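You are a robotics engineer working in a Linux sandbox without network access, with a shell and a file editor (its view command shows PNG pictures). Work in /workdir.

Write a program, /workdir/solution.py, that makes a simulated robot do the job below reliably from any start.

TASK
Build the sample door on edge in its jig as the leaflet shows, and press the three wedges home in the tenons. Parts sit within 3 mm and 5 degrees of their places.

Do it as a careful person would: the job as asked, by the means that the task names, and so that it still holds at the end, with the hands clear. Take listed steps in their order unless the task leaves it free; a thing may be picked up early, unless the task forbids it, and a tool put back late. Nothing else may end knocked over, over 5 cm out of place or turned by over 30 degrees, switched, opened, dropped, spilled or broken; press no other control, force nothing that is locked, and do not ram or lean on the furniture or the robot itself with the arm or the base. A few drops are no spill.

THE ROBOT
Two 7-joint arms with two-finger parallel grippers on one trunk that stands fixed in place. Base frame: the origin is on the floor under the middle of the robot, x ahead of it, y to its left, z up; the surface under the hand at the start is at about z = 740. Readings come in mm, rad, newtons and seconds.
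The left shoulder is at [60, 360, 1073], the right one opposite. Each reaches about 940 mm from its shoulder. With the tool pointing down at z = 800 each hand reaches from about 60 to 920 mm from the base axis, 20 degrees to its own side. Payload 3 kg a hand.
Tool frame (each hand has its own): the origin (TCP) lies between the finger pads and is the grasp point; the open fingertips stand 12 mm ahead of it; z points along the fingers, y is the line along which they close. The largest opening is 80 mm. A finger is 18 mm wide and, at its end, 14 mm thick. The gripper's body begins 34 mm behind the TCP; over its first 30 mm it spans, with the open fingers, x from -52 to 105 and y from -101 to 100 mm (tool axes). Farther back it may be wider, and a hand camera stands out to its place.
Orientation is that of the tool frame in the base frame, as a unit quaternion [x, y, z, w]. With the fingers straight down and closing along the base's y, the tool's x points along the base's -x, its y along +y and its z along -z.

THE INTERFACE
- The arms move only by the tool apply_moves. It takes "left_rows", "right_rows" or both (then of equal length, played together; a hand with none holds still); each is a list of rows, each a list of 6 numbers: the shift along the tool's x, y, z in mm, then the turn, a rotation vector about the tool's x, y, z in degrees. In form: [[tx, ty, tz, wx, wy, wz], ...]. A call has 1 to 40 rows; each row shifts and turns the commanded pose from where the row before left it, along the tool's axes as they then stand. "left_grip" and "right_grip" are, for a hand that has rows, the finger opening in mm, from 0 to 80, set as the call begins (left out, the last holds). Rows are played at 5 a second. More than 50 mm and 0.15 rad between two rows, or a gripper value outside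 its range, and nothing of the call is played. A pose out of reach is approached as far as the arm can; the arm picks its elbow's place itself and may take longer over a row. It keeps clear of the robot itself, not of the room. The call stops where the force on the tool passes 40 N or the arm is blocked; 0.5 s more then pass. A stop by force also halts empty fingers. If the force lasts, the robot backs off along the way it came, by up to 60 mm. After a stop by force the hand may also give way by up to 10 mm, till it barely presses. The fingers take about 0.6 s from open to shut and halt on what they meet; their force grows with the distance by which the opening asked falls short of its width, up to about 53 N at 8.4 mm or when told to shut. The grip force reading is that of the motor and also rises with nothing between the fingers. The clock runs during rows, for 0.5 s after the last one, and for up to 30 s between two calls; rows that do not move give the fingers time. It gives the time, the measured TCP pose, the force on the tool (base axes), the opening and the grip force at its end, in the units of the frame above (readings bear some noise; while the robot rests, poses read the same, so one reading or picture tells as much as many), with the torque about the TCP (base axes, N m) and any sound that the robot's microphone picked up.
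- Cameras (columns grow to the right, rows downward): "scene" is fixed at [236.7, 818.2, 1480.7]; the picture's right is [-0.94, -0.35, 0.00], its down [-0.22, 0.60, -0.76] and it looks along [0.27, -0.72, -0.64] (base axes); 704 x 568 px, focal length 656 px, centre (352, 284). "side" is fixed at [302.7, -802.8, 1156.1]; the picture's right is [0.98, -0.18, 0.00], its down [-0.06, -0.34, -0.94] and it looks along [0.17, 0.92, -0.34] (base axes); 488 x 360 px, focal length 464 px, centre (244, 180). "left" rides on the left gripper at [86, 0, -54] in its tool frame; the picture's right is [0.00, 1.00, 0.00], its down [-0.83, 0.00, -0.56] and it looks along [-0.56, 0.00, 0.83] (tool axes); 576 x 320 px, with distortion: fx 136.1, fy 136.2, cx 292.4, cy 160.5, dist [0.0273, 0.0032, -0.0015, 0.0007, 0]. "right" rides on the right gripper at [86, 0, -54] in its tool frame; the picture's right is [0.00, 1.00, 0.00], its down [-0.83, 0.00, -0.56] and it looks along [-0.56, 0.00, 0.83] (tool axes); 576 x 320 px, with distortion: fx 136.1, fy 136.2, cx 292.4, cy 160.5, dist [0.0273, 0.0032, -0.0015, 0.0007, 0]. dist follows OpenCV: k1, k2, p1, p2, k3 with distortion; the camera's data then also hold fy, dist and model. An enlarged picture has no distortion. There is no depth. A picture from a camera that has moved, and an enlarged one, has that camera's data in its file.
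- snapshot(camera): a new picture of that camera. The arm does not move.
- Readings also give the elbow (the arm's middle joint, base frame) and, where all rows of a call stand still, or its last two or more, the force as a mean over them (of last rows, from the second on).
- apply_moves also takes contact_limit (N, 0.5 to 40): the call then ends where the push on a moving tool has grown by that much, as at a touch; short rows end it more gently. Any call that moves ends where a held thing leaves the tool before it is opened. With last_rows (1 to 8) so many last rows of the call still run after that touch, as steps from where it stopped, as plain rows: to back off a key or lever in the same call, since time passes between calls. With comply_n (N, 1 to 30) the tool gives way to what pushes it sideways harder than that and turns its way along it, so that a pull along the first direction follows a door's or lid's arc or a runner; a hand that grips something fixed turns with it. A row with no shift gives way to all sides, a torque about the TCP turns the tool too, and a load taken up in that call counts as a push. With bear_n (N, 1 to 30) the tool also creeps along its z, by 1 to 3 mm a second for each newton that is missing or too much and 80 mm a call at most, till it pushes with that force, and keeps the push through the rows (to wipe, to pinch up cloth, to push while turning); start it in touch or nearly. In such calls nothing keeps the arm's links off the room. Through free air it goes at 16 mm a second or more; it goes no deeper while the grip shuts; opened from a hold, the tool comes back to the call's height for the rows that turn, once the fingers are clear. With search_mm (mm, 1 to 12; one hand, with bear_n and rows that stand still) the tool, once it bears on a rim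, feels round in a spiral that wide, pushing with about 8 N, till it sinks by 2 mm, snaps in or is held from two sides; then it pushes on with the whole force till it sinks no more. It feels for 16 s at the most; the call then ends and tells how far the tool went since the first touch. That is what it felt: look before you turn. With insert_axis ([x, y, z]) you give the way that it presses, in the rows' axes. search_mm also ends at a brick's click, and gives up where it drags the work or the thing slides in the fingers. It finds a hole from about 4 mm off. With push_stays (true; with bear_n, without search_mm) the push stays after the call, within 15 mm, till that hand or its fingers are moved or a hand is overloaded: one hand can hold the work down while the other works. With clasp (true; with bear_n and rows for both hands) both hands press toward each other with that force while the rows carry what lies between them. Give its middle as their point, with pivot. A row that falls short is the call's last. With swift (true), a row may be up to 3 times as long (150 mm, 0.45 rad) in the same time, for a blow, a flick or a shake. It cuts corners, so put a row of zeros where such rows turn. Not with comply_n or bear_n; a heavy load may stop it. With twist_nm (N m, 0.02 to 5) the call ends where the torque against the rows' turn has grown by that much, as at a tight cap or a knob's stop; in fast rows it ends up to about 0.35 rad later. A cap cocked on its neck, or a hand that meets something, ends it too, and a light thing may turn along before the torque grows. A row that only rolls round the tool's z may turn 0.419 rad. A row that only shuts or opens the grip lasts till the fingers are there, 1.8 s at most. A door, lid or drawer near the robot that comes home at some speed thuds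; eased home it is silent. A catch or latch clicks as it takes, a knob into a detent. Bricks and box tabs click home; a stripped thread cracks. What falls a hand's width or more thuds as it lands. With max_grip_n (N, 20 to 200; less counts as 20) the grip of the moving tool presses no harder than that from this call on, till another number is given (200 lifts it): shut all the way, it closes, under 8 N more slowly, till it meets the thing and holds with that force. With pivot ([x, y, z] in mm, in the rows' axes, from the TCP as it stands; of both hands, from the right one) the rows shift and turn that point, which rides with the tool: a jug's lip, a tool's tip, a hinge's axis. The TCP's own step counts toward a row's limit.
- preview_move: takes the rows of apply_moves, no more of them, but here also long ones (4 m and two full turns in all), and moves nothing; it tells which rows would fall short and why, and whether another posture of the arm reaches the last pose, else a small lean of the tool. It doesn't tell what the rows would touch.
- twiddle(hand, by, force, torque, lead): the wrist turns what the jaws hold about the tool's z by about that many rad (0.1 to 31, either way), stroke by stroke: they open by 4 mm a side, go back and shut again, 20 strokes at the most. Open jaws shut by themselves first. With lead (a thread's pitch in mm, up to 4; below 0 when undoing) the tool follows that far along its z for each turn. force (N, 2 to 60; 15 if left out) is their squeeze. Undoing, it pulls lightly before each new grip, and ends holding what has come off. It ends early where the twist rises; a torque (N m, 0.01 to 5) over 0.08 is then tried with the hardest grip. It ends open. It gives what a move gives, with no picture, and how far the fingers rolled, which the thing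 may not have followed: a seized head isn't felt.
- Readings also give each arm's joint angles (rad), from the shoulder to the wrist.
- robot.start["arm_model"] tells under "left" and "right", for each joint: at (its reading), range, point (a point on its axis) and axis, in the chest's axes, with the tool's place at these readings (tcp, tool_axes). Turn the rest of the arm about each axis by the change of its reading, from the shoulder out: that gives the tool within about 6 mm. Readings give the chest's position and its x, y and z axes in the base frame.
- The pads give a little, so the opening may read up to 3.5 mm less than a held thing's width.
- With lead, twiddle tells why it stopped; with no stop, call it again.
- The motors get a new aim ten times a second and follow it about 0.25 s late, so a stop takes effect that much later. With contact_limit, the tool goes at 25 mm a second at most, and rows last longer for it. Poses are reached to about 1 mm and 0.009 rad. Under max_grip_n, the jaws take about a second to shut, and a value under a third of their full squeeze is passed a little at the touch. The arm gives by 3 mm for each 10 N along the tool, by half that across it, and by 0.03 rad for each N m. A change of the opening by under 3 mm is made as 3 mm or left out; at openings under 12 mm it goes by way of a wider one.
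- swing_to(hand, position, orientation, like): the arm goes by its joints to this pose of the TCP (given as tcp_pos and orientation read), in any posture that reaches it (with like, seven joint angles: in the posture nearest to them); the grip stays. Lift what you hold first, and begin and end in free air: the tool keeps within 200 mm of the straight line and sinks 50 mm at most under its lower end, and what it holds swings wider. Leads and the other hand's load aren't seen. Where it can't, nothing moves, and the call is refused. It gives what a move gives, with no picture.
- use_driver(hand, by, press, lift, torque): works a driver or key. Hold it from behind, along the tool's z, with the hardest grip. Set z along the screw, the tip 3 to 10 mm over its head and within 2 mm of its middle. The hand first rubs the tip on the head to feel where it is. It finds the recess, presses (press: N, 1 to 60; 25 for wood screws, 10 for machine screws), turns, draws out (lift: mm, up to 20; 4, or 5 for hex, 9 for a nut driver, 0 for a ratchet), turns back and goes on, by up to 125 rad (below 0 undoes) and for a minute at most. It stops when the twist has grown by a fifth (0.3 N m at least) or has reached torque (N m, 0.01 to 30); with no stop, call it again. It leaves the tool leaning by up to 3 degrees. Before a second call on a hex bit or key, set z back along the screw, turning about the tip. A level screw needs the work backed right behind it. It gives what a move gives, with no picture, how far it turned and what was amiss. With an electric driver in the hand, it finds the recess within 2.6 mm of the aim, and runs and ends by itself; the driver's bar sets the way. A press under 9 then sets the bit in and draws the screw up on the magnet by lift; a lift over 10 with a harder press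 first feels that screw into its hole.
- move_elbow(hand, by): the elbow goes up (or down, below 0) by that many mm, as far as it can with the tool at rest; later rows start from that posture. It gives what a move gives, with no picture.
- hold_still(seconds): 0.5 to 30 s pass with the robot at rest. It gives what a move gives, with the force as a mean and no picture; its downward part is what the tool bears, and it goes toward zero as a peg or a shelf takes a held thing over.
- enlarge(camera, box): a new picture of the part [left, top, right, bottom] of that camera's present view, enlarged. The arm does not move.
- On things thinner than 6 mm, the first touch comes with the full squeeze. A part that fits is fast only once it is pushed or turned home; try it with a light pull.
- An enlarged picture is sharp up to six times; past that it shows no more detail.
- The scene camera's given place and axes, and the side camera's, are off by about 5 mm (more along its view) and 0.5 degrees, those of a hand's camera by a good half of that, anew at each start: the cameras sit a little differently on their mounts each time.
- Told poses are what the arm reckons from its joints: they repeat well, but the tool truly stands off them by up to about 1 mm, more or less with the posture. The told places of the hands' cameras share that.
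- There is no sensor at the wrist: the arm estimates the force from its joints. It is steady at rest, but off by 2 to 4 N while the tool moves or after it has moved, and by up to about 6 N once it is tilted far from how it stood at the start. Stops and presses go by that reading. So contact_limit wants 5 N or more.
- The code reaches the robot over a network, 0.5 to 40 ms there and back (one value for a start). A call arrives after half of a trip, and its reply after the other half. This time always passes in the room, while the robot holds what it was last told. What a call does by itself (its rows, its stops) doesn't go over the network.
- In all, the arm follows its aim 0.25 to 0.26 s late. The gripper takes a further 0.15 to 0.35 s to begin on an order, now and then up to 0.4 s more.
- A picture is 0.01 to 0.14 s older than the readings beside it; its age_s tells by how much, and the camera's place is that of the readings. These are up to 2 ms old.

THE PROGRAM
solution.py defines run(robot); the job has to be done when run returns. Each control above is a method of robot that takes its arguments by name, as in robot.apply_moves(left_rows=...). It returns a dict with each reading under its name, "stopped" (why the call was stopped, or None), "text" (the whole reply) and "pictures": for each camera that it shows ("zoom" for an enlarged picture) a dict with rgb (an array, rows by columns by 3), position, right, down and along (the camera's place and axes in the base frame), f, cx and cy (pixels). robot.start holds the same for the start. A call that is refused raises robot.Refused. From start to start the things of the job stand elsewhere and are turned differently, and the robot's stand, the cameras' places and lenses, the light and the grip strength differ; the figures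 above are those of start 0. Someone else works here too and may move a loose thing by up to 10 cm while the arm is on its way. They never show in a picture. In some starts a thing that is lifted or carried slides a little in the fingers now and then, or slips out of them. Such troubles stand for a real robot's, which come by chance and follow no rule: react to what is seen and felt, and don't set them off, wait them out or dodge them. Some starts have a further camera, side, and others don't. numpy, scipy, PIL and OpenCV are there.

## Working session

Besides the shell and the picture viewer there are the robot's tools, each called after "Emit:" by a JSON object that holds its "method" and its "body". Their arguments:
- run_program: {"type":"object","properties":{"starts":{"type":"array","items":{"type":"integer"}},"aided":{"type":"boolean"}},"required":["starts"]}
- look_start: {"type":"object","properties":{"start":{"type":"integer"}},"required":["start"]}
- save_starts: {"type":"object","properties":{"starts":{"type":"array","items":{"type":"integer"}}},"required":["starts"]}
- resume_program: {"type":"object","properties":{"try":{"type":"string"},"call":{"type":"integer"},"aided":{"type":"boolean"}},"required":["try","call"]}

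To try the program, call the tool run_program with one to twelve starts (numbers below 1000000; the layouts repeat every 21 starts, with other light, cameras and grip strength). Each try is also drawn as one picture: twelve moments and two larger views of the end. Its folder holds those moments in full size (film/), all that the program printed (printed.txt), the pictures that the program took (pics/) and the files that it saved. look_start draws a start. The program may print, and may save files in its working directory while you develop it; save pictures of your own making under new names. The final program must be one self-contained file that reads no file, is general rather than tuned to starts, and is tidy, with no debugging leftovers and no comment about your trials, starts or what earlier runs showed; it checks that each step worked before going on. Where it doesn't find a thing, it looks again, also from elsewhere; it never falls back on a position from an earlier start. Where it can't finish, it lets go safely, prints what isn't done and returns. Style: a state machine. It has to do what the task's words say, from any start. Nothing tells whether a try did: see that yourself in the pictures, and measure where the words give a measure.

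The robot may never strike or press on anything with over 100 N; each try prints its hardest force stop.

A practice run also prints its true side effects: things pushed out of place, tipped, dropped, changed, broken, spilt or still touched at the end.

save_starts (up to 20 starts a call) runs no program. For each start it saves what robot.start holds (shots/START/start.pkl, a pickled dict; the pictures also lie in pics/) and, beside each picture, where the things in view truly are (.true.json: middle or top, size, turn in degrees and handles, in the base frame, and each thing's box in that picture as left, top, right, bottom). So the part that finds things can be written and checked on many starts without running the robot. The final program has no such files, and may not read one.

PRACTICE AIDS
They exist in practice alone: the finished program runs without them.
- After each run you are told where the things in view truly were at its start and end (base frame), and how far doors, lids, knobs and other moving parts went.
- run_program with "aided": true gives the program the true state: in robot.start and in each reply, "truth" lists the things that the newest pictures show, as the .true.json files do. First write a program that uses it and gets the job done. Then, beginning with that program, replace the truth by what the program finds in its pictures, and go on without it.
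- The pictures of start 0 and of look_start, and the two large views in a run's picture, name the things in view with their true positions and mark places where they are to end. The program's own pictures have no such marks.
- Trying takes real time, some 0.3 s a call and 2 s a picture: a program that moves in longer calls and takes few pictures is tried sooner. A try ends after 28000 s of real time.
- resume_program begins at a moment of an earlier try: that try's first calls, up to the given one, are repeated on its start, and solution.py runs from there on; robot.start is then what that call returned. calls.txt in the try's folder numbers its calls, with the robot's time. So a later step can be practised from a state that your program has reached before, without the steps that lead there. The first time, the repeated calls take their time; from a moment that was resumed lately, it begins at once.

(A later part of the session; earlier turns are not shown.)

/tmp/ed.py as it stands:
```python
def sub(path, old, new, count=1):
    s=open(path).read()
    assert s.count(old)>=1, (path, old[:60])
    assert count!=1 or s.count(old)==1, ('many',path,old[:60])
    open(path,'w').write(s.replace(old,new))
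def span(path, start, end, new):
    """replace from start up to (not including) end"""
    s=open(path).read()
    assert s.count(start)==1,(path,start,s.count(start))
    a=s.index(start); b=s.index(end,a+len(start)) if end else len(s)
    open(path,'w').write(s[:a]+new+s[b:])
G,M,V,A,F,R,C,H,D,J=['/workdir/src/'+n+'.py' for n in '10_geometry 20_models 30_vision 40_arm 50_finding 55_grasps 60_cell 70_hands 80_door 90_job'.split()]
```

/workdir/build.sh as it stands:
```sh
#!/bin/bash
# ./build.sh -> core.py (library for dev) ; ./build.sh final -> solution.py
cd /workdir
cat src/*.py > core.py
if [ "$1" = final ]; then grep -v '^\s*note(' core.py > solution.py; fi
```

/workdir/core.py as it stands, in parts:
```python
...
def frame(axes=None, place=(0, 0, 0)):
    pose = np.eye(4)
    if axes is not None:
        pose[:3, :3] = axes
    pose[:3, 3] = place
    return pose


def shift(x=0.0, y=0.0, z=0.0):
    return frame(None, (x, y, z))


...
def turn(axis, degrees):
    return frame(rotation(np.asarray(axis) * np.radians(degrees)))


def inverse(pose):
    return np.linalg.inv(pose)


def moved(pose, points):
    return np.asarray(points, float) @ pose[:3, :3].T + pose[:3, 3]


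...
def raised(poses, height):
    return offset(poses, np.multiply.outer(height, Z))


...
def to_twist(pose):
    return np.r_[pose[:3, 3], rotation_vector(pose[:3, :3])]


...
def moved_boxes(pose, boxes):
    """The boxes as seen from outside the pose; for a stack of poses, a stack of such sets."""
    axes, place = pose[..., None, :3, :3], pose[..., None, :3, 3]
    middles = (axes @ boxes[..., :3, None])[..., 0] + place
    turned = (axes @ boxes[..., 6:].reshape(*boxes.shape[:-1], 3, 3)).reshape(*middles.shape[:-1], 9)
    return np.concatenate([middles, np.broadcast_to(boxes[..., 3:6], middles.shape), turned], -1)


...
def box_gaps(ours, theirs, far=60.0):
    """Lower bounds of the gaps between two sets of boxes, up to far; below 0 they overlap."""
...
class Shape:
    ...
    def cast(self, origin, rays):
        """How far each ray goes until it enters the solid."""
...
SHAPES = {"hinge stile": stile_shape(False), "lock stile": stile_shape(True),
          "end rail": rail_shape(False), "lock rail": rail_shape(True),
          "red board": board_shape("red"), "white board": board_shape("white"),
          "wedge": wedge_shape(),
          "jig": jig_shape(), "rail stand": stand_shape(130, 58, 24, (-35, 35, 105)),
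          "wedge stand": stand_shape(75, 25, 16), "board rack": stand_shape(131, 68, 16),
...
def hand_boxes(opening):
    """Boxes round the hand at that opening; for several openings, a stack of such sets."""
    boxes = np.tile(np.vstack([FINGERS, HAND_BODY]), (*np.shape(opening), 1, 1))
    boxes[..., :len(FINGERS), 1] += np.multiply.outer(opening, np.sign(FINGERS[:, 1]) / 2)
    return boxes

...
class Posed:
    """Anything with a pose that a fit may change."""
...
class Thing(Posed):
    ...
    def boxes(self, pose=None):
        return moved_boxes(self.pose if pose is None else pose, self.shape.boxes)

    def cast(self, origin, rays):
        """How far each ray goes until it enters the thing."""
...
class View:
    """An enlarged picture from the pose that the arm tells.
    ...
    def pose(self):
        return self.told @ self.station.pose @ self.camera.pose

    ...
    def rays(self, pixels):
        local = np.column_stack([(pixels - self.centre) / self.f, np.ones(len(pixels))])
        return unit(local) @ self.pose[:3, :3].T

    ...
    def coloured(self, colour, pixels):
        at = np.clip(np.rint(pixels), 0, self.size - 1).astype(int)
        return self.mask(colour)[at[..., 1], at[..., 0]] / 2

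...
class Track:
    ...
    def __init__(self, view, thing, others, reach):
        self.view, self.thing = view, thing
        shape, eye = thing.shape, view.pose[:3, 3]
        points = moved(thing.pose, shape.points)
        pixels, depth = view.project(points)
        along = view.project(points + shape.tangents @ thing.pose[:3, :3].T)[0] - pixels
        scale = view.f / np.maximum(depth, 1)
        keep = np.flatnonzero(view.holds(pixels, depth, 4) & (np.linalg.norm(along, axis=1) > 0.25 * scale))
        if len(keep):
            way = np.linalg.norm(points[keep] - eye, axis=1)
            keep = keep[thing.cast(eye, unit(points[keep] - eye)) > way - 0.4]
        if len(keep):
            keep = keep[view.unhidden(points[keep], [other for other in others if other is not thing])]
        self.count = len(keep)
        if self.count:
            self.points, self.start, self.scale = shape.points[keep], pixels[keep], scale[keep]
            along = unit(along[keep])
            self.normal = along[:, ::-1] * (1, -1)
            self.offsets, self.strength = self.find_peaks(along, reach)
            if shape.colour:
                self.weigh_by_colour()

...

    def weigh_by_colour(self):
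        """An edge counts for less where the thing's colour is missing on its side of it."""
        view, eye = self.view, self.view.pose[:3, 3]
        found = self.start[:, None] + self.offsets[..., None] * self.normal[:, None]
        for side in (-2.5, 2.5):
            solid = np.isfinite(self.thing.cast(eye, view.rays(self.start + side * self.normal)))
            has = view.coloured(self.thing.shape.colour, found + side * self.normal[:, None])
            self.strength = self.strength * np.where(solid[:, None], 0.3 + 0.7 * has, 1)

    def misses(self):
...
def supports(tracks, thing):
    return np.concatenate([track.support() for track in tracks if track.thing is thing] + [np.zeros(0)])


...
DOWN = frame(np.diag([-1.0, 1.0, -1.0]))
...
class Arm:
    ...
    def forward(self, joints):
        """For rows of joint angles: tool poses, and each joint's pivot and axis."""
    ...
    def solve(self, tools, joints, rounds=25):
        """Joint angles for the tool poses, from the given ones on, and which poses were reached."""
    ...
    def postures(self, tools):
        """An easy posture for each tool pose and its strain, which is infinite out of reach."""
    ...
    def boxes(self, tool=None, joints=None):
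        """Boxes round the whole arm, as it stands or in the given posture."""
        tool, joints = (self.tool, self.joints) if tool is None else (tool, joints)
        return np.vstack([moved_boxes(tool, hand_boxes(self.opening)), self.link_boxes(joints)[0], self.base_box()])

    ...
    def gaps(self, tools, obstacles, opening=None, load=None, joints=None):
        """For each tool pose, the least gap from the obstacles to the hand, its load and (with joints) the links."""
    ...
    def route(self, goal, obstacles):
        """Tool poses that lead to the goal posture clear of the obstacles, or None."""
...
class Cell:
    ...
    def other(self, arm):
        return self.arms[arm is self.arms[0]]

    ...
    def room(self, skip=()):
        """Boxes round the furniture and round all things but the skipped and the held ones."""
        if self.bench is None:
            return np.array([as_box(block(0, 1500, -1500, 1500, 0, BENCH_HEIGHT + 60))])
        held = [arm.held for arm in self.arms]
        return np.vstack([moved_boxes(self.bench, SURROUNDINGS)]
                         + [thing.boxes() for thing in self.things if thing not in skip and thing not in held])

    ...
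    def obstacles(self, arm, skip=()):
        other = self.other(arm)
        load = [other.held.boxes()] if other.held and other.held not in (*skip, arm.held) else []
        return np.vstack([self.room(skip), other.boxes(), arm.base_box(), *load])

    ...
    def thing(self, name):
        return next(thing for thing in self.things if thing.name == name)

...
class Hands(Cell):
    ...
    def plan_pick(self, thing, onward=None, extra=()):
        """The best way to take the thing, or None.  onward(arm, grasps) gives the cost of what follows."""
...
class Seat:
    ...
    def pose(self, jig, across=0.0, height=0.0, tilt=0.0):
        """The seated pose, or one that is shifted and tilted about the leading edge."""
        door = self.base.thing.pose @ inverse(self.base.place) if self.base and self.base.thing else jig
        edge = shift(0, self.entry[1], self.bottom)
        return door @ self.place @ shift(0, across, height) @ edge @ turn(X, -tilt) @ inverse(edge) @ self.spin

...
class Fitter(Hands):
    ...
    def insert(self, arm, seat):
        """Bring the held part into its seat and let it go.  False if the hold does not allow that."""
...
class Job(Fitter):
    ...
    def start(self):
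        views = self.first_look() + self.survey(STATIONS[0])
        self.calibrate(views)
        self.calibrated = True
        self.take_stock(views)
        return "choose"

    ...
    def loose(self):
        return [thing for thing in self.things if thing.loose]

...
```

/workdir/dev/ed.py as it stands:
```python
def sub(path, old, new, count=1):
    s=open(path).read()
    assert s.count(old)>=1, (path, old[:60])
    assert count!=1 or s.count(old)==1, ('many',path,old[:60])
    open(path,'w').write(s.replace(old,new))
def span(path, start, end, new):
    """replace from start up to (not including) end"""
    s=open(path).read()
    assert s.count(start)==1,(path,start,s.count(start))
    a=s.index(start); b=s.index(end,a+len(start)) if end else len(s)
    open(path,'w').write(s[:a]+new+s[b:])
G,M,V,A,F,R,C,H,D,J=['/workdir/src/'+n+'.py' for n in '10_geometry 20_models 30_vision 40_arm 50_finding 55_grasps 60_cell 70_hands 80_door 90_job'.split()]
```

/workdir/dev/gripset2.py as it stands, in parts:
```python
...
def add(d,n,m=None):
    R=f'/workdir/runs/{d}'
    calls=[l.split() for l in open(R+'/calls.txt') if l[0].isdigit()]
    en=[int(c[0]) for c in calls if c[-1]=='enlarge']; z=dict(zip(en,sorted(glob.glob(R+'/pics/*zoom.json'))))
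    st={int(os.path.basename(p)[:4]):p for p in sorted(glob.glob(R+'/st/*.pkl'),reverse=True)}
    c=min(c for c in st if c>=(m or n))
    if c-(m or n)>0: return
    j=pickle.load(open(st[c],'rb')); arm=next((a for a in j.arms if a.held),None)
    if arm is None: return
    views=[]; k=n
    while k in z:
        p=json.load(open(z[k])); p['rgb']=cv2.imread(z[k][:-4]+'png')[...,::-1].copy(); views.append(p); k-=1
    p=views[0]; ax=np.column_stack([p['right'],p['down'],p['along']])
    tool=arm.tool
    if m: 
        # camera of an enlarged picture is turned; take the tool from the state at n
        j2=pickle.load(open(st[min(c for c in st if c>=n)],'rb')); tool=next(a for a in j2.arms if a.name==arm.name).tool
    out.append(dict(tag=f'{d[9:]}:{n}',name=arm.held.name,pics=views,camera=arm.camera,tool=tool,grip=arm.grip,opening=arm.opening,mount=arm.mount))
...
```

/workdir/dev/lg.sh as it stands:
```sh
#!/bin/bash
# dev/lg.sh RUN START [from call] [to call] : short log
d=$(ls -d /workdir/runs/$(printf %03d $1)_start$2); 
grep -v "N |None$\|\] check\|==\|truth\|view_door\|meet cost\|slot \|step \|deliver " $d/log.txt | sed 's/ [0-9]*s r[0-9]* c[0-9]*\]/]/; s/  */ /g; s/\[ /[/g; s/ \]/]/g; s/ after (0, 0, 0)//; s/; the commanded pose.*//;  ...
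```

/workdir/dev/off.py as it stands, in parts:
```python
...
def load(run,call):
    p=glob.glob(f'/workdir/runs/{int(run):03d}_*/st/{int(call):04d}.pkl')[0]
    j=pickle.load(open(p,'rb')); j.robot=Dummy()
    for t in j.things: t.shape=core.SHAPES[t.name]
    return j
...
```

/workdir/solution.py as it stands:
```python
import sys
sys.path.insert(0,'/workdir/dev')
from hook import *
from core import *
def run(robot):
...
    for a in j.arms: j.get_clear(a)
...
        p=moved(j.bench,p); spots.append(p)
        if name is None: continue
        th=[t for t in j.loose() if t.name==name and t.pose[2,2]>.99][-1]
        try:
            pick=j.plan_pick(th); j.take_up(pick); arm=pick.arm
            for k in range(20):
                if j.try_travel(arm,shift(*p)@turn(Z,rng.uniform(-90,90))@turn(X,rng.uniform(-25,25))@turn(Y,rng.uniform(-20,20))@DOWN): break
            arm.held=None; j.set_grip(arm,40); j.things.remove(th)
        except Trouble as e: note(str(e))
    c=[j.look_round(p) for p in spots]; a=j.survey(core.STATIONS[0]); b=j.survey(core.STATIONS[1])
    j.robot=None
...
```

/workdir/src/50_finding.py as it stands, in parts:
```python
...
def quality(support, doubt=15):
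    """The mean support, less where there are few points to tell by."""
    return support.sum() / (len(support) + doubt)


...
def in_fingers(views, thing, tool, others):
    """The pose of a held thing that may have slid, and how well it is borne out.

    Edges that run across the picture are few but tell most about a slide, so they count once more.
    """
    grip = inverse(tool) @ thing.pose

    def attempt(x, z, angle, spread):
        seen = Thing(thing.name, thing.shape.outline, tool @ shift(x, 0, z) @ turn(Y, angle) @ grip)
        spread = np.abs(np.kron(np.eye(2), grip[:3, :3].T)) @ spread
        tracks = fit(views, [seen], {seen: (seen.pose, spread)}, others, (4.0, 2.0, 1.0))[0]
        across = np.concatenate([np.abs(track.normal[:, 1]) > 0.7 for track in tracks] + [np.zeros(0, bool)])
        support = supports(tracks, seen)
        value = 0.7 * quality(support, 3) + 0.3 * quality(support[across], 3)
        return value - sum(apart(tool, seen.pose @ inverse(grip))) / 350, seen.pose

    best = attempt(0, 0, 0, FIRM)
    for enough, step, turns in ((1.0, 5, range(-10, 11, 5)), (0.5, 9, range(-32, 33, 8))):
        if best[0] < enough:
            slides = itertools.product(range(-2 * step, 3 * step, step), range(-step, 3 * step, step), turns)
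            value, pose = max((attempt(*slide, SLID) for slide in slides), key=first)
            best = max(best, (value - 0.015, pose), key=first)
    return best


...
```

```bash
cd /workdir && cat > dev/tgrip.py <<'E'
import sys; sys.path.insert(0,'/workdir/dev')
from off import *
part=int(sys.argv[1]); rng=np.random.default_rng(1)
g=pickle.load(open('/workdir/data/grips2.pkl','rb'))+pickle.load(open('/workdir/data/grips.pkl','rb'))
errs=[];still=[]
for k,e in enumerate(g):
    s=rng.uniform([-5,0,-6],[5,7,6])
    if len(e['pics'])>4 or k%2!=part or (k>8 and k%5>2): continue
    bl=np.delete(moved_boxes(e['tool'],hand_boxes(e['opening']-1.5)),[11,12],0)
    st=Posed()
    views=[View(p,frame(Rotation.from_matrix(np.column_stack([p['right'],p['down'],p['along']])).as_matrix(),p['position']),e['camera'],st,bl) for p in e['pics']]
    th=Thing(e['name'],SHAPES[e['name']],e['tool']@e['grip']); th.shape.outline
    t=time.time(); v,pose=in_fingers(views,th,e['tool'],[]); t=time.time()-t
    ch=to_twist(inverse(e['tool'])@pose@inverse(e['grip']))*[1,1,1,57,57,57]
    out=f"{e['tag']:12s}{e['name']:12s} {v:.2f} {t:4.1f}s {ch.round(1)}"
    true=inverse(e['tool'])@pose
    th.pose=e['tool']@inverse(shift(s[0],0,s[1])@turn(Y,s[2]))@true
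    t=time.time(); v2,p2=in_fingers(views,th,e['tool'],[]); t=time.time()-t
    err=np.abs(moved(p2,th.shape.corners)-moved(pose,th.shape.corners)).max(); errs.append(err)
    if err>1 or np.abs(ch).max()>1.5: print(out,f'| slid {s.round(0)} {v2:.2f} {t:4.1f}s err {err:.1f}')
print(len(errs),np.percentile(errs,(50,75,90,100)))
E
cat > dev/tg.sh <<'E'
cd /workdir; ./build.sh; export OMP_NUM_THREADS=1; python dev/tgrip.py 0 > /tmp/g0 & python dev/tgrip.py 1 > /tmp/g1; wait; cat /tmp/g0 /tmp/g1
E
time bash dev/tg.sh
```

```text
30:645      white board  0.18  1.3s [ 8.9 -0.  -9.1 -0.  30.8 -0. ] | slid [ 0.  7. -4.] 0.31  1.9s err 7.9
30:996      white board  0.26  2.6s [ -9.3  -0.   -9.4  -0.  -22.2   0.1] | slid [3. 3. 1.] 0.37  3.0s err 3.5
30:1011     white board  0.40  2.7s [-17.3  -0.1  18.9  -0.2 -14.    0. ] | slid [-2.  6. -2.] 0.49  3.2s err 0.2
30:290      red board    0.35  3.0s [  7.9   0.   -9.3   0.  -14.   -0.6] | slid [-3.  2.  3.] 0.45  2.8s err 8.5
22:271      end rail     0.82  1.9s [ 1.2 -0.7  1.7  0.   0.3 -0.3] | slid [-4.  6.  2.] 0.80  1.9s err 0.2
22:515      wedge        0.79  0.7s [ 0.8 -0.3  0.2  0.1  0.1 -0.1] | slid [3. 6. 2.] 0.75  0.7s err 1.4
27:149      lock rail    0.78  1.4s [ 0.1 -0.1 -0.1 -0.   0.1 -0.1] | slid [ 2.  1. -1.] 0.76  1.4s err 1.6
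start5:284  end rail     0.73  1.4s [-0.  -0.9 -0.1 -0.1 -0.2 -0.2] | slid [-4.  0. -3.] 0.71  1.4s err 1.3
start13:327 red board    0.64  1.9s [-2.5  0.2  1.2  0.5  2.9 -0.2] | slid [-3.  3. -1.] 0.64  1.9s err 0.4
start13:429 red board    0.62  1.9s [-0.8  0.6  3.2  0.3 -0.5  0.1] | slid [-0.  4. -1.] 0.61  1.8s err 0.2
43 [0.35 0.66 1.38 8.49]
30:652      white board  0.04  4.6s [ 0.   0.  -0.1  0.   0.1  0. ] | slid [ 4.  2. -1.] 0.06  4.4s err 20.8
30:1002     white board  0.26  1.7s [ -9.3   0.   -9.4   0.  -22.2   0. ] | slid [-5.  5.  0.] 0.35  1.7s err 7.0
30:1018     white board  0.00  1.4s [ 0.  0.  0.  0.  0. -0.] | slid [-0.  1. -1.] 0.00  1.4s err 2.6
30:614      white board  -0.00  0.7s [ 0. -0. -0.  0.  0.  0.] | slid [-2.  3.  6.] -0.00  0.7s err 10.2
22:248      end rail     0.77  0.9s [ 0.1 -0.1  0.4 -0.  -0.1 -0.1] | slid [0. 4. 3.] 0.75  0.9s err 1.2
start0:171  lock rail    0.77  1.7s [-0.2 -0.2 -0.1  0.  -0.3 -0.1] | slid [3. 4. 1.] 0.75  1.6s err 2.3
start0:599  wedge        0.76  0.7s [ 0.8  0.   0.4  0.  -0.   0. ] | slid [3. 6. 5.] 0.73  0.7s err 1.0
start13:57  end rail     0.55  1.2s [ 9.1  0.9  0.3  0.1 -0.3  0. ] | slid [-4.  7. -6.] 0.54  1.1s err 1.1
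start13:226 end rail     0.66  1.2s [ 0.2 -0.1 -0.1 -0.1 -0.1 -0. ] | slid [0. 3. 0.] 0.65  1.2s err 3.0
start13:433 red board    0.62  1.9s [-0.6  0.6  3.3  0.3 -0.6  0.2] | slid [ 5.  3. -2.] 0.60  1.8s err 0.2
41 [ 0.31  0.66  2.57 20.78]
real	2m20.935s
user	4m23.309s
sys	0m0.500s
```

```bash
cd /workdir && grep -c enlarge runs/032_start30/calls.txt; ls runs/032_start30/pics | grep -c zoom.json; ls runs/032_start30/pics | grep zoom.json | sed -n '1,3p;400,403p'; ls runs/032_start30/pics | tail -4; sed -n '640,646p' runs/032_start30/calls.txt
```

```text
541
541
006_zoom.json
007_zoom.json
008_zoom.json
758_zoom.json
759_zoom.json
760_zoom.json
761_zoom.json
997_zoom.json
997_zoom.png
999_zoom.json
999_zoom.png
640 913.6 s apply_moves
641 914.3 s apply_moves
642 918.2 s apply_moves
643 918.9 s apply_moves
644 918.9 s enlarge
645 919.0 s enlarge
646 921.6 s apply_moves
```

```bash
cd /workdir && sed -i "s|sorted(glob.glob(R+'/pics/\*zoom.json'))|sorted(glob.glob(R+'/pics/*zoom.json'),key=lambda p:int(os.path.basename(p).split('_')[0]))|" dev/gripset2.py && OMP_NUM_THREADS=1 python dev/gripset2.py && bash dev/tg.sh | grep "^30\|^[0-9]* \["
python - <<'E'
import sys; sys.path.insert(0,'dev')
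from ed import *
sub(V,'''    def weigh_by_colour(self):
        """An edge counts for less where the thing's colour is missing on its side of it."""
        view, eye = self.view, self.view.pose[:3, 3]
        found = self.start[:, None] + self.offsets[..., None] * self.normal[:, None]
        for side in (-2.5, 2.5):
            solid = np.isfinite(self.thing.cast(eye, view.rays(self.start + side * self.normal)))
            has = view.coloured(self.thing.shape.colour, found + side * self.normal[:, None])
            self.strength = self.strength * np.where(solid[:, None], 0.3 + 0.7 * has, 1)
''','''    def solid(self, side):
        """True where the thing fills the picture that many pixels to one side of its edge."""
        return np.isfinite(self.thing.cast(self.eye, self.view.rays(self.start + side * self.normal)))

    def weigh_by_colour(self):
        """An edge counts for less where the thing's colour is missing on its side of it."""
        found = self.start[:, None] + self.offsets[..., None] * self.normal[:, None]
        for side in (-2.5, 2.5):
            has = self.view.coloured(self.thing.shape.colour, found + side * self.normal[:, None])
            self.strength = self.strength * np.where(self.solid(side)[:, None], 0.3 + 0.7 * has, 1)
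''')
sub(V,'''        self.view, self.thing = view, thing
        shape, eye = thing.shape, view.pose[:3, 3]
''','''        shape, eye = thing.shape, view.pose[:3, 3]
        self.view, self.thing, self.eye = view, thing, eye
''')
sub(F,'''    Edges that run across the picture are few but tell most about a slide, so they count once more.
''','''    Its contour, and the few edges that run across the picture, tell most about a slide and count once more.
''')
sub(F,'''        across = np.concatenate([np.abs(track.normal[:, 1]) > 0.7 for track in tracks] + [np.zeros(0, bool)])
        support = supports(tracks, seen)
        value = 0.7 * quality(support, 3) + 0.3 * quality(support[across], 3)
''','''        contour, across = np.hstack([(track.solid(-3) != track.solid(3), np.abs(track.normal[:, 1]) > 0.7)
                                     for track in tracks] + [np.zeros((2, 0), bool)])
        support = supports(tracks, seen)
        value = 0.4 * quality(support, 3) + 0.35 * quality(support[contour], 3) + 0.25 * quality(support[across], 3)
''')
E
echo; bash dev/tg.sh
```

```text
['30:645', '30:652', '30:996', '30:1002', '30:1011', '30:1018', '30:290', '30:614']
64
30:645      white board  0.57  2.0s [ 1.6  0.8  1.4  0.1 -0.3 -0.1] | slid [ 0.  7. -4.] 0.49  5.2s err 0.1
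30:996      white board  0.51  2.4s [ 4.8  0.7 -2.9 -0.3  1.2 -0. ] | slid [3. 3. 1.] 0.51  2.4s err 0.1
30:1011     white board  0.51  2.4s [ 0.3  0.6  0.6  0.3 -0.4  0.1] | slid [-2.  6. -2.] 0.50  6.6s err 6.6
43 [0.35 0.6  0.9  6.55]
41 [0.22 0.55 1.02 2.98]

30:645      white board  0.62  2.0s [ 1.6  0.8  1.4  0.1 -0.3 -0.1] | slid [ 0.  7. -4.] 0.54  2.0s err 0.1
30:290      red board    0.69  1.7s [1.4 0.5 0.2 0.1 0.2 0.1] | slid [-3.  2.  3.] 0.68  1.7s err 1.2
22:271      end rail     0.84  1.8s [ 1.2 -0.7  1.7  0.   0.3 -0.3] | slid [-4.  6.  2.] 0.82  1.8s err 0.2
22:515      wedge        0.79  0.7s [ 0.8 -0.3  0.2  0.1  0.1 -0.1] | slid [3. 6. 2.] 0.76  0.7s err 1.4
27:149      lock rail    0.79  1.4s [ 0.1 -0.1 -0.1 -0.   0.1 -0.1] | slid [ 2.  1. -1.] 0.77  1.4s err 1.6
start5:81   end rail     0.79  1.2s [ 0.1 -1.   0.3 -0.1  0.2 -0.1] | slid [ 2.  5. -4.] 0.77  1.2s err 1.1
start5:284  end rail     0.74  1.2s [-0.  -0.9 -0.1 -0.1 -0.2 -0.2] | slid [-4.  0. -3.] 0.72  1.2s err 1.3
start13:327 red board    0.66  1.8s [-2.5  0.2  1.2  0.5  2.9 -0.2] | slid [-3.  3. -1.] 0.67  1.8s err 0.4
start13:429 red board    0.66  1.8s [-0.8  0.6  3.2  0.3 -0.5  0.1] | slid [-0.  4. -1.] 0.65  1.7s err 0.2
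43 [0.35 0.6  1.05 1.63]
22:248      end rail     0.80  0.9s [ 0.1 -0.1  0.4 -0.  -0.1 -0.1] | slid [0. 4. 3.] 0.77  0.9s err 1.2
start0:171  lock rail    0.77  1.9s [-0.2 -0.2 -0.1  0.  -0.3 -0.1] | slid [3. 4. 1.] 0.75  1.8s err 2.3
start0:599  wedge        0.78  0.8s [ 0.8  0.   0.4  0.  -0.   0. ] | slid [3. 6. 5.] 0.74  0.8s err 1.0
start13:57  end rail     0.59  1.2s [ 9.1  0.9  0.3  0.1 -0.3  0. ] | slid [-4.  7. -6.] 0.58  1.1s err 1.1
start13:226 end rail     0.67  1.2s [ 0.2 -0.1 -0.1 -0.1 -0.1 -0. ] | slid [0. 3. 0.] 0.65  1.2s err 3.0
start13:433 red board    0.66  1.7s [-0.6  0.6  3.3  0.3 -0.6  0.2] | slid [ 5.  3. -2.] 0.65  1.6s err 0.0
41 [0.3  0.54 1.02 2.98]
```

```bash
cd /workdir && dev/lg.sh 32 30 880 1060 | cut -c1-200 | head -60
```

```text
[892] found lock stile 0.55 [297.13 -84.1 758.45] [-0. 0. 1.]
[892] found white board 0.12 [866.14 344.63 755.97] [0.1 -0.55 0.83]
[892] missing ['white board']
[892] TROUBLE no white board is found
[928] leaflet 0.89 moved [5.8 0.4]
[928] found lock stile 0.66 [296.86 -84.13 758.07] [-0. 0. 1.]
[928] found white board 0.57 [364.93 90.15 746.63] [-0.01 -1. 0.08]
[928] missing []
[928] fetch white board at [364.93 90.15 746.63] right cost 2.4 grasp [-40. -10.5 0.] z [0.06 0.05 -1.] width 43.4 opening 57.4
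[931] confirm white board q 0.78 moved [2.9 5.1] #081
[933] > apply_moves  stopped in row 1 (right hand): the force on the tool passed its limit at 46 N (the readings are from after the stop)
[935] TROUBLE the fingers did not get the white board
[968] leaflet 0.89 moved [5.8 0.6]
[968] found lock stile 0.64 [296.89 -84.09 758.11] [-0. 0. 1.]
[968] found white board 0.58 [354.35 82.66 746.81] [-0.01 -1. 0.08]
[968] missing []
[968] fetch white board at [354.35 82.66 746.81] left cost 2.7 grasp [40. -9.45 0.99] z [-0.03 -0. -1.] width 45.199999999999996 opening 71.19999999999999
[974] confirm white board q 0.80 moved [1.7 4.8] #082
[974] fetch white board at [355.67 83.64 747.12] right cost 1.4 grasp [-42.72 -10.14 0.] z [0.14 -0.2 -0.97] width 43.4 opening 69.4
[982] confirm white board q 0.71 moved [1. 0.4] #083
[988] grip white board q 0.73 opening 42.2 change [0.09 -0.06 0.44 -0.02 -0.21 0.29] #084
[994] pass_on q 0.19 moved [10.9 0.9] #085
[996] grip white board q 0.66 opening 42.2 change [3.78 -0.94 -2.23 0.12 -0.08 0.06] #086
[1000] pass_on q 0.24 moved [2. 0.6] #087
[1002] grip white board q 0.59 opening 42.2 change [-3.69 0.86 2.17 0.02 -0.05 -0.01] #088
[1009] pass_on q 0.13 moved [2.6 0.6] #089
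[1011] grip white board q 0.63 opening 41.8 change [3.61 -0.81 -2.13 0.06 0.07 -0.05] #090
[1016] pass_on q 0.30 moved [6. 0.9] #091
[1018] grip white board q 0.58 opening 41.8 change [-3.62 0.84 2.14 0.04 -0.12 0.02] #092
[1022] pass_on q 0.13 moved [10.6 1.] #093
[1024] grip white board q 0.63 opening 41.8 change [0.6 -0.57 -0.95 -0.02 1.73 -0.29] #094
[1031] > apply_moves  stopped in row 4 (right hand): the force on the tool changed by as much as was asked
[1033] no way for right
[1033] TROUBLE the right hand does not get to its next place
[1033] no way for right
[1033] TROUBLE the right hand does not get to its next place
[1033] no way for right
[1033] TROUBLE the right hand does not get to its next place
[1033] no way for right
[1033] TROUBLE the right hand does not get to its next place
[1033] no way for right
[1033] TROUBLE the right hand does not get to its next place
[1033] no way for right
[1033] TROUBLE the right hand does not get to its next place
[1033] no way for right
[1033] TROUBLE the right hand does not get to its next place
[1033] no way for right
[1033] TROUBLE the right hand does not get to its next place
[1033] no way for right
[1033] TROUBLE the right hand does not get to its next place
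[1033] no way for right
```

```bash
cd /workdir && ls runs/032_start30/st | tail -8; cat > /tmp/r.py <<'E'
import sys; sys.path.insert(0,'/workdir/dev')
from off import *
j=pickle.load(open('/workdir/runs/032_start30/st/1033.pkl','rb'))
for t in j.things: t.shape=SHAPES[t.name]
a=j.arms[1]; print(j.state,a.tool,a.joints,a.low,a.high,a.opening,a.held)
ob=j.obstacles(a); print('gap',a.gaps(a.tool,ob,None,None,a.joints), a.gaps(a.tool,ob))
g=a.postures(a.rest)[0][0]; print(g); t=time.time(); print(a.route(g,ob) is not None,time.time()-t)
print(box_gaps(a.boxes(),ob).min(1)); print(box_gaps(a.boxes(),ob).argmin(1)); print([(t.name,len(t.boxes()),t.pose[:3,3].round()) for t in j.things])
for h in (20,50,100,150,200,300):
    T=raised(a.tool,h); q,r=a.solve(T,a.joints); print(h,r,q,a.gaps(T,ob,None,None,q))
E
OMP_NUM_THREADS=1 python /tmp/r.py
```

```text
1002.pkl
1011.pkl
1018.pkl
1024.pkl
1024put_aside.pkl
1033.pkl
1033recover.pkl
1033search.pkl
search [[  0.25   0.97   0.06 343.3 ]
 [  0.23   0.    -0.97 105.3 ]
 [ -0.94   0.25  -0.22 882.9 ]
 [  0.     0.     0.     1.  ]] [ 0.98  1.16  0.45  1.   -0.79  2.38 -3.17] [-2.86 -1.73 -2.86  0.1  -2.86 -0.58 -3.65] [2.86 1.73 2.86 3.04 2.86 3.12 2.08] 79.9 None
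gap [25.58] [25.58]
[-0.17 -1.02 -0.14  2.72 -0.12  1.43 -0.22]
False 0.45836496353149414
[  37.14   55.15   60.     37.05   55.05   60.     50.06   60.     60.     60.     60.     25.58   51.48 -136.88   60.     60.   -190.  ]
[35 35  0 35 35  0 22  0  0  0  0 12 12 53  0  0 53]
[('jig', 7, array([506., -30., 740.])), ('rail stand', 1, array([461., 261., 741.])), ('wedge stand', 1, array([466., 376., 740.])), ('board rack', 1, array([ 460., -331.,  740.])), ('leaflet', 4, array([645., -31., 741.])), ('hinge stile', 1, array([505., -30., 766.])), ('end rail', 2, array([ 505., -162.,  853.])), ('end rail', 2, array([505., 102., 854.])), ('red board', 1, array([505., -96., 800.])), ('red board', 1, array([505.,  36., 800.])), ('lock rail', 2, array([505., -30., 854.])), ('white board', 1, array([505.,  36., 843.])), ('red board', 1, array([ 350., -330.,  767.])), ('red board', 1, array([ 394., -331.,  767.])), ('wedge', 1, array([418., 376., 763.])), ('wedge', 1, array([466., 376., 763.])), ('wedge', 1, array([514., 376., 763.])), ('lock stile', 1, array([297., -84., 758.])), ('white board', 1, array([366.,  59., 796.]))]
20 [ True] [[ 1.01  1.11  0.39  1.02 -0.75  2.38 -3.2 ]] [44.16]
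50 [ True] [[ 1.    1.06  0.4   1.04 -0.76  2.41 -3.22]] [41.92]
100 [ True] [[ 1.    0.98  0.41  1.04 -0.77  2.47 -3.26]] [-7.53]
150 [ True] [[ 1.01  0.93  0.4   1.02 -0.8   2.54 -3.33]] [-8.24]
200 [ True] [[ 1.04  0.89  0.39  0.96 -0.85  2.61 -3.42]] [-33.02]
300 [False] [[ 1.12  0.89  0.37  0.73 -1.11  2.78 -3.65]] [-47.24]
```

```bash
cd /workdir && head -20 runs/034_start31/log.txt | cut -c1-260; head runs/034_start31/quiet.txt | cut -c1-200; grep -h "travel" runs/02[39]*/log.txt runs/032*/log.txt | cut -c1-200 | head -30; grep -c "elbow" runs/029*/quiet.txt runs/032*/quiet.txt
```

```text
[325 568s r761 c2] confirm white board q 0.69 moved [3.1 0.6] #ov/001
[331 575s r771 c4] grip white board q 0.71 opening 8.2 change [ 0.12 -1.02  0.07 -0.53 -0.01 -0.02] #ov/002
[332 585s r782 c5] travel right left 10.5 1.2 joints [ 0.36  0.17  0.43  2.85  0.96 -0.32  0.72] planned [ 0.54  0.18  0.23  2.86  0.83 -0.3   0.85]
[333 588s r788 c5]    > apply_moves stopped in row 11 (right hand): the force on the tool passed its limit at 74 N (the readings are from after the stop); the commanded pose is now the measured one |None
[333 588s r788 c5] the right hand was stopped on its way: stopped in row 11 (right hand): the force on the tool passed its limit at 74 N (the readings are from after the stop); the commanded pose is now the measured one
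[336 595s r796 c5] confirm white board q -0.00 moved [0. 0.] #ov/003
[336 595s r796 c5] the white board is not where it was
[340 605s r804 c6] confirm wedge q 0.79 moved [1.6 0.2] #ov/004
[345 612s r812 c7] grip wedge q 0.73 opening 8.6 change [ 0.02 -0.41 -0.04 -0.09 -0.27 -0.03] #ov/005
[354 635s r832 c8] confirm wedge q -0.00 moved [0.  0.2] #ov/006
[354 635s r832 c8] the wedge is not where it was
[360 650s r845 c8] confirm wedge q 0.70 moved [1.7 0.1] #ov/007
[365 657s r853 c10] grip wedge q 0.77 opening 7.8 change [-0.17 -0.34 -0.25  0.15 -0.39  0.  ] #ov/008
323 travel right left 0.6 0.4 joints [ 0.41  0.69 -0.87  2.05  1.2   1.45  0.43] planned [-0.27  0.47 -0.12  2.09  0.87  1.13  0.58]
324 elbow right up 33 joints [ 0.01  0.51 -0.42  2.08  0.98  1.23  0.52] planned [-0.27  0.47 -0.12  2.09  0.87  1.13  0.58]
335 travel right left 0.3 0.3 joints [-0.2   0.42 -0.39  2.35  0.95  1.39  0.27] planned [-0.35  0.4  -0.24  2.35  0.91  1.35  0.3 ]
337 travel right left 1.0 0.2 joints [-0.14 -1.02 -0.16  2.72 -0.14  1.44 -0.21] planned [-0.17 -1.02 -0.14  2.72 -0.12  1.44 -0.22]
339 travel left left 0.3 0.2 joints [ 0.15  0.21 -0.07  2.54  0.02  0.39 -1.51] planned [ 0.04  0.21  0.03  2.54 -0.03  0.39 -1.48]
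346 travel left left 0.5 0.5 joints [ 0.49  0.27 -0.33  2.51  0.14  0.64  0.57] planned [ 0.07  0.25  0.06  2.51 -0.04  0.63  0.71]
348 travel left left 1.6 0.3 joints [ 0.14 -1.09 -0.35  2.72 -0.31  1.49  0.  ] planned [-0.17 -1.02 -0.14  2.72 -0.12  1.44 -0.22]
349 elbow left up 20 joints [-0.07 -1.04 -0.21  2.72 -0.18  1.45 -0.15] planned [-0.17 -1.02 -0.14  2.72 -0.12  1.44 -0.22]
353 travel right left 0.7 0.1 joints [ 0.7   1.    0.43  1.29 -0.31  0.7  -0.45] planned [ 0.75  0.98  0.35  1.29 -0.22  0.69 -0.49]
356 travel right left 1.6 0.5 joints [-0.12 -1.03 -0.17  2.73 -0.15  1.44 -0.19] planned [-0.17 -1.02 -0.14  2.72 -0.12  1.44 -0.22]
[131 196s r239 c39] travel right left 12.0 1.5 joints [ 0.56 -0.14  0.15  2.54 -0.17  0.48  0.49] planned [ 0.37 -0.12  0.35  2.53 -0.11  0.49  0.47]
[457 612s r747 c109] travel left left 8.9 3.5 joints [-0.01  0.57  0.02  1.99 -0.03  0.52 -1.57] planned [ 0.01  0.59  0.01  1.94 -0.01  0.59 -1.59]
[782 957s r1093 c163] travel left left 10.3 1.6 joints [ 0.17 -0.28  0.61  2.44  0.22  0.96 -0.42] planned [ 0.42 -0.24  0.38  2.47  0.11  0.9  -0.32]
[344 511s r600 c110] travel right left 307.2 61.3 joints [ 0.35 -0.79  0.43  2.71 -1.02  0.85 -1.03] planned [ 0.61  0.03  0.57  2.52 -1.18  1.   -1.34]
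[120 181s r212 c45] travel right left 327.9 15.1 joints [ 0.59 -0.99  1.19  2.65 -0.6   1.3   0.33] planned [ 0.91  0.75  0.67  2.51 -1.72  2.01  1.51]
[121 183s r214 c45] travel right left 279.4 28.7 joints [ 0.42 -0.97  1.12  2.69 -0.66  1.26  0.39] planned [ 0.79  0.25  0.7   2.68 -1.6   1.37  1.29]
[122 190s r220 c45] travel right left 277.7 66.9 joints [ 2.47 -0.27 -0.54  2.37 -0.76  2.19 -1.13] planned [ 0.82  0.42  0.69  2.46 -0.98  1.72 -1.94]
[107 172s r215 c37] travel right left 243.4 8.9 joints [ 1.76 -0.27  0.01  2.11 -0.59  1.85 -0.3 ] planned [ 0.75 -0.04  0.72  2.44 -0.8   1.21 -0.29]
[111 179s r226 c38] travel right left 669.0 141.6 joints [ 2.06 -0.62 -0.17  2.28 -0.26  1.1  -1.49] planned [0.07 0.34 0.11 1.99 0.62 1.5  0.16]
[113 181s r229 c38] travel right left 670.7 124.4 joints [ 2.06 -0.62 -0.17  2.28 -0.26  1.1  -1.49] planned [0.   0.24 0.04 2.23 0.82 1.42 0.18]
[115 182s r231 c38] travel right left 650.0 163.1 joints [ 2.06 -0.62 -0.17  2.28 -0.26  1.1  -1.49] planned [ 0.    0.1   0.02  2.36  1.07  1.37 -0.69]
runs/029_start22/quiet.txt:6
runs/029_start23/quiet.txt:3
runs/029_start24/quiet.txt:11
runs/029_start27/quiet.txt:3
runs/032_start28/quiet.txt:3
runs/032_start30/quiet.txt:10
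runs/032_start31/quiet.txt:23
```

```bash
cd /workdir && grep -n "\] travel" runs/02[39]*/log.txt runs/032*/log.txt | cut -d: -f1,3 | cut -c1-70; dev/lg.sh 29 24 100 130 | cut -c1-330 | head -30;  grep -h "^\[34[0-9]" runs/029_start27/log.txt runs/029_start23/log.txt | cut -c1-420 | head
```

```text
runs/023_start0/log.txt:[131 196s r239 c39] travel right left 12.0 1.5
runs/023_start0/log.txt:[457 612s r747 c109] travel left left 8.9 3.5 
runs/023_start0/log.txt:[782 957s r1093 c163] travel left left 10.3 1.
runs/023_start5/log.txt:[344 511s r600 c110] travel right left 307.2 6
runs/029_start23/log.txt:[120 181s r212 c45] travel right left 327.9 1
runs/029_start23/log.txt:[121 183s r214 c45] travel right left 279.4 2
runs/029_start23/log.txt:[122 190s r220 c45] travel right left 277.7 6
runs/032_start31/log.txt:[107 172s r215 c37] travel right left 243.4 8
runs/032_start31/log.txt:[111 179s r226 c38] travel right left 669.0 1
runs/032_start31/log.txt:[113 181s r229 c38] travel right left 670.7 1
runs/032_start31/log.txt:[115 182s r231 c38] travel right left 650.0 1
[100] lowered drop 0.0 at [-0.48 -0.14 -0.05 -0.23 -0.06 0.18] force [-6.7 0.6 10.7]
[107] seen hinge stile 0.0 q 0.79 colour 1.00 130 off [0.04 0.09 0.14 -0.34 -0.04 0.08]
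[107] fetch end rail at [566.1 -50.13 758.04] right cost 0.0 grasp [7. 0. -10.] z [-0. 0. -1.] width 22.0 opening 48.0
[111] confirm end rail q 0.85 moved [1.2 0.3] #011
[117] grip end rail q 0.71 opening 22.1 change [-0.09 -0.32 0.1 -0.02 0.17 -0.02] #012
[120] groove side 1 q 0.63 n 15 dark [0.61 0.94 1.12] #013
[124] groove side -1 q 0.58 n 36 dark [0.07 0.09 0.1] #014
[129] pass_on q 0.74 moved [0.5 0.1] #015
[341 584s r734 c123] grip red board q 0.67 opening 7.8 change [-1.18  0.14  1.85 -0.34 -0.8   0.09] #ov/059
[341 584s r734 c123] == deliver
[341 584s r736 c125] deliver red board left options [0. 2. 4.]
[341 584s r736 c125] == fit_in
[342 594s r744 c125]    > apply_moves stops so far: 1, the hardest at 40 N |None
[343 595s r745 c125]    > apply_moves stops so far: 1, the hardest at 40 N |None
[346 595s r750 c128] grip red board q 0.67 opening 7.8 change [ 0.13  0.04 -0.11 -0.11  0.01  0.03] #ov/060
[346 595s r750 c128] line_up red board 66.0 left error [ 0.38  0.47 -1.05  0.24 -0.07  0.21] #ov/061
[347 600s r754 c128]    > apply_moves stops so far: 1, the hardest at 40 N |None
[347 600s r754 c128]   entered 0 None at [-0.2  -0.78 -0.35 -0.26  0.07  0.19] force [ 0.  -2.4  0.7]
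```

```bash
cd /workdir && for a in "023_start5 342 346" "029_start23 116 124" "032_start31 103 122"; do set -- $a; echo $1; awk -v a=$2 -v b=$3 '{n=substr($1,2)+0; if(n>=a&&n<=b)print}' runs/$1/log.txt | grep -v "check\|truth" | sed 's/ [0-9]*s r[0-9]* c[0-9]*\]/]/; s/  */ /g' | cut -c1-380; done
```

```text
023_start5
[343] > apply_moves right hand out of reach, approached as far as the arm can: row 30 (row 30: the arm would meet the other arm; short by 19.0 mm and 0.105 rad) |None
[344] > apply_moves right hand out of reach, approached as far as the arm can: row 1 (row 1: the arm would meet the other arm; short by 24.0 mm and 0.122 rad) |None
[344] travel right left 307.2 61.3 joints [ 0.35 -0.79 0.43 2.71 -1.02 0.85 -1.03] planned [ 0.61 0.03 0.57 2.52 -1.18 1. -1.34]
[346] groove side 1 q 0.82 n 36 dark [0.28 0.37 0.46] #ov/038
[346] meet cost 2.0 at [506.01 -8.4 893.5 ] stay True
[346] no way for right
029_start23
[119] grip lock rail q 0.75 opening 35.1 change [-0.19 -0.22 0.24 -0.01 0. -0.07] #ov/011
[119] == deliver
[119] meet cost 2.4 at [ 390.6 -110.63 822.71] stay True
[120] > apply_moves right hand out of reach, approached as far as the arm can: row 23 (row 23: the arm would meet the robot's body; short by 29.0 mm and 0.105 rad) |None
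[120] travel right left 327.9 15.1 joints [ 0.59 -0.99 1.19 2.65 -0.6 1.3 0.33] planned [ 0.91 0.75 0.67 2.51 -1.72 2.01 1.51]
[121] > apply_moves right hand out of reach, approached as far as the arm can: row 6 (row 6: the arm would meet the other arm; short by 15.0 mm and 0.052 rad) |None
[121] travel right left 279.4 28.7 joints [ 0.42 -0.97 1.12 2.69 -0.66 1.26 0.39] planned [ 0.79 0.25 0.7 2.68 -1.6 1.37 1.29]
[122] > apply_moves right hand out of reach, approached as far as the arm can: row 20 (row 20: the arm would meet the robot's body; short by 3.0 mm and 0.052 rad) |None
[122] travel right left 277.7 66.9 joints [ 2.47 -0.27 -0.54 2.37 -0.76 2.19 -1.13] planned [ 0.82 0.42 0.69 2.46 -0.98 1.72 -1.94]
[122] meet cost 2.5 at [534.47 -20.86 904.43] stay False
032_start31
[104] grip lock rail q 0.86 opening 21.4 change [-0.08 -0.63 0.06 -0.12 0.03 0.29] #ov/009
[104] == deliver
[104] meet cost 2.0 at [353.83 -78.02 945.28] stay False
[107] > apply_moves right hand out of reach, approached as far as the arm can: row 22 (row 22: the arm would meet the robot's body; short by 20.0 mm and 0.07 rad) |None
[107] travel right left 243.4 8.9 joints [ 1.76 -0.27 0.01 2.11 -0.59 1.85 -0.3 ] planned [ 0.75 -0.04 0.72 2.44 -0.8 1.21 -0.29]
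[109] groove side 1 q 0.75 n 36 dark [0.95 1.01 1.08] #ov/010
[109] meet cost 1.8 at [353.45 -78.54 944.85] stay True
[110] > apply_moves right hand out of reach, approached as far as the arm can: row 12 (row 12: the arm would meet the robot's body; short by 25.0 mm and 0.087 rad) |None
[111] > apply_moves right hand out of reach, approached as far as the arm can: row 1 (row 1: the arm would meet the robot's body; short by 38.0 mm and 0.07 rad) |None
[111] travel right left 669.0 141.6 joints [ 2.06 -0.62 -0.17 2.28 -0.26 1.1 -1.49] planned [0.07 0.34 0.11 1.99 0.62 1.5 0.16]
[112] > apply_moves right hand out of reach, approached as far as the arm can: row 1 (row 1: the arm would meet the robot's body; short by 12.0 mm and 0.017 rad) |None
[113] > apply_moves right hand out of reach, approached as far as the arm can: row 1 (row 1: the arm would meet the robot's body; short by 15.0 mm and 0.105 rad) |None
[113] travel right left 670.7 124.4 joints [ 2.06 -0.62 -0.17 2.28 -0.26 1.1 -1.49] planned [0. 0.24 0.04 2.23 0.82 1.42 0.18]
[114] > apply_moves right hand out of reach, approached as far as the arm can: row 1 (row 1: the arm would meet the robot's body; short by 12.0 mm and 0.017 rad) |None
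[115] > apply_moves right hand out of reach, approached as far as the arm can: row 1 (row 1: the arm would meet the robot's body; short by 36.0 mm and 0.0 rad) |None
[115] travel right left 650.0 163.1 joints [ 2.06 -0.62 -0.17 2.28 -0.26 1.1 -1.49] planned [ 0. 0.1 0.02 2.36 1.07 1.37 -0.69]
[115] meet cost 1.8 at [434.79 35.56 891.69] stay False
[120] groove side -1 q 0.72 n 36 dark [0.82 0.85 0.88] #ov/011
[120] deliver lock rail left options [inf 8.1 4.2]
[121] meet cost 2.3 at [ 493.6 -145.33 901.52] stay False
```

```bash
cd /workdir && ls runs/034_start31 runs/034_start31/film; cat runs/034_start31/solution.py | head -22; sed -n '322,340p' runs/034_start31/calls.txt | tr '\n' ';'; grep -n "preview" -r dev/*.py | head
```

```text
runs/034_start31:
calls.txt
film
film.png
log.txt
ov
pics
printed.txt
quiet.txt
solution.py
st

runs/034_start31/film:
00_0s.png
01_23s.png
02_83s.png
03_113s.png
04_142s.png
05_185s.png
06_262s.png
07_335s.png
08_422s.png
09_522s.png
10_724s.png
11_806s.png
import sys
sys.path.insert(0,'/workdir/dev')
from hook import *
from core import *
def run(robot):
    j=restore(robot,'/workdir/runs/032_start31/st/0319.pkl')
    for a in j.arms: j.get_clear(a)
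    spots=[]; rng=np.random.default_rng(319)
    for name,p in [(None,(-14,-296,0)),('white board',(-110,-90,90)),('white board',(150,-330,70)),('wedge',(-40,385,70)),('wedge',(-60,300,90)),('wedge',(-130,120,100))]:
        p=moved(j.bench,p); spots.append(p)
        if name is None: continue
        th=[t for t in j.loose() if t.name==name and t.pose[2,2]>.99][-1]
        try:
            pick=j.plan_pick(th); j.take_up(pick); arm=pick.arm
            for k in range(20):
                if j.try_travel(arm,shift(*p)@turn(Z,rng.uniform(-90,90))@turn(X,rng.uniform(-25,25))@turn(Y,rng.uniform(-20,20))@DOWN): break
            arm.held=None; j.set_grip(arm,40); j.things.remove(th)
        except Trouble as e: note(str(e))
    c=[j.look_round(p) for p in spots]; a=j.survey(core.STATIONS[0]); b=j.survey(core.STATIONS[1])
    j.robot=None
    pickle.dump((j,a,b,c),open('/workdir/data/sc31.pkl','wb'))
322 560.4 s apply_moves;323 566.7 s apply_moves;324 568.1 s move_elbow;325 568.1 s enlarge;326 571.1 s apply_moves;327 572.2 s apply_moves;328 573.8 s apply_moves;329 575.0 s apply_moves;330 575.0 s enlarge;331 575.0 s enlarge;332 584.8 s apply_moves;333 588.1 s apply_moves;334 589.3 s apply_moves;335 595.0 s apply_moves;336 595.1 s enlarge;337 599.6 s apply_moves;338 600.7 s apply_moves;339 605.2 s apply_moves;340 605.2 s enlarge;dev/hook.py:53:            if k not in('enlarge','preview_move') and (extra or rep['stopped']): note(f"   > {k} {' '.join(extra)[:200]} |{rep.get('heard')}")
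```

```bash
cd /workdir && cat > /tmp/r.py <<'E'
import sys; sys.path.insert(0,'/workdir/dev')
from off import *
j=pickle.load(open('/workdir/runs/032_start31/st/0319.pkl','rb'))
for t in j.things: t.shape=SHAPES[t.name]
th=[t for t in j.loose() if t.name=='white board' and t.pose[2,2]>.99][-1]
pick=j.plan_pick(th); a=pick.arm; a.held=th; a.grip=inverse(pick.grasp.holds); a.opening=8.2
o=j.other(a); print(o.tool[:3,3],[(t.name,t.pose[:3,3].round()) for t in j.things])
o.tool,o.joints=o.rest,o.rest_joints
a.joints=np.array([ 0.36,0.17,0.43,2.85,0.96,-0.32,0.72]); a.tool=a.forward(a.joints)[0][0]; print(a.tool)
rng=np.random.default_rng(319); p=moved(j.bench,(-110,-90,90)); ob=j.obstacles(a)
print('now',box_gaps(a.boxes(),j.room()).min(1))
for k in range(8):
    T=shift(*p)@turn(Z,rng.uniform(-90,90))@turn(X,rng.uniform(-25,25))@turn(Y,rng.uniform(-20,20))@DOWN
    q,s=a.postures(T); g=a.gaps(T,ob,None,a.load(),q)
    r=a.route(q[0],ob) if np.isfinite(s[0]) else None
    print(k,q[0],s,g,a.gaps(T,ob),None if r is None else (len(r),a.gaps(r,ob,None,a.load()).min()))
E
OMP_NUM_THREADS=1 python /tmp/r.py
```

```text
[ 300.   448.9 1130.1] [('jig', array([506., -81., 740.])), ('rail stand', array([462., 210., 740.])), ('wedge stand', array([467., 325., 740.])), ('board rack', array([ 460., -381.,  739.])), ('leaflet', array([622., -41., 740.])), ('red board', array([ 350., -380.,  767.])), ('red board', array([ 394., -381.,  767.])), ('white board', array([ 438., -381.,  767.])), ('red board', array([ 492., -376.,  846.])), ('red board', array([ 505., -147.,  799.])), ('white board', array([ 570., -382.,  766.])), ('wedge', array([419., 326., 763.])), ('wedge', array([467., 325., 763.])), ('wedge', array([515., 325., 763.])), ('hinge stile', array([506., -81., 766.])), ('lock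 stile', array([ 346., -110.,  758.])), ('end rail', array([505.,  51., 854.])), ('lock rail', array([505., -81., 853.])), ('end rail', array([ 505., -213.,  853.]))]
[[  -0.57    0.74    0.35  397.73]
 [   0.81    0.59    0.08 -172.09]
 [  -0.15    0.33   -0.93  839.42]
 [   0.      0.      0.      1.  ]]
now [60.   60.   60.   45.   59.83 60.   34.88 60.   58.87 60.   60.   60.   60.   60.   60.   60.   60.  ]
0 [ 0.54  0.18  0.23  2.86  0.83 -0.3   0.85] [1.94] [-15.82] [34.45] (1, np.float64(-12.207504969677125))
1 [ 0.27  0.1   0.24  2.7  -0.39  0.44  1.55] [0.36] [-18.33] [9.43] (26, np.float64(-18.332592086116478))
2 [ 0.23  0.13  0.24  2.63  0.21  0.59 -0.25] [0.11] [-32.21] [-8.21] (26, np.float64(-36.44082042737533))
3 [0.23 0.1  0.25 2.71 0.82 0.45 0.24] [0.45] [-26.24] [23.01] (11, np.float64(-26.240747804135996))
4 [ 0.18  0.2   0.16  2.94 -0.38 -0.4  -0.79] [3.2] [-16.24] [9.72] (40, np.float64(-16.237078574425226))
5 [ 0.25  0.1   0.21  2.73 -1.33  0.33  1.29] [0.7] [-14.62] [40.37] (32, np.float64(-14.622898652020353))
6 [ 0.33  0.17  0.27  2.57 -0.56  0.75  1.41] [0.06] [-28.22] [22.2] (26, np.float64(-28.220612113627446))
7 [ 0.31  0.14  0.39  2.73  1.42  0.02 -1.72] [0.76] [-18.76] [6.79] (32, np.float64(-18.865643561636624))
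```

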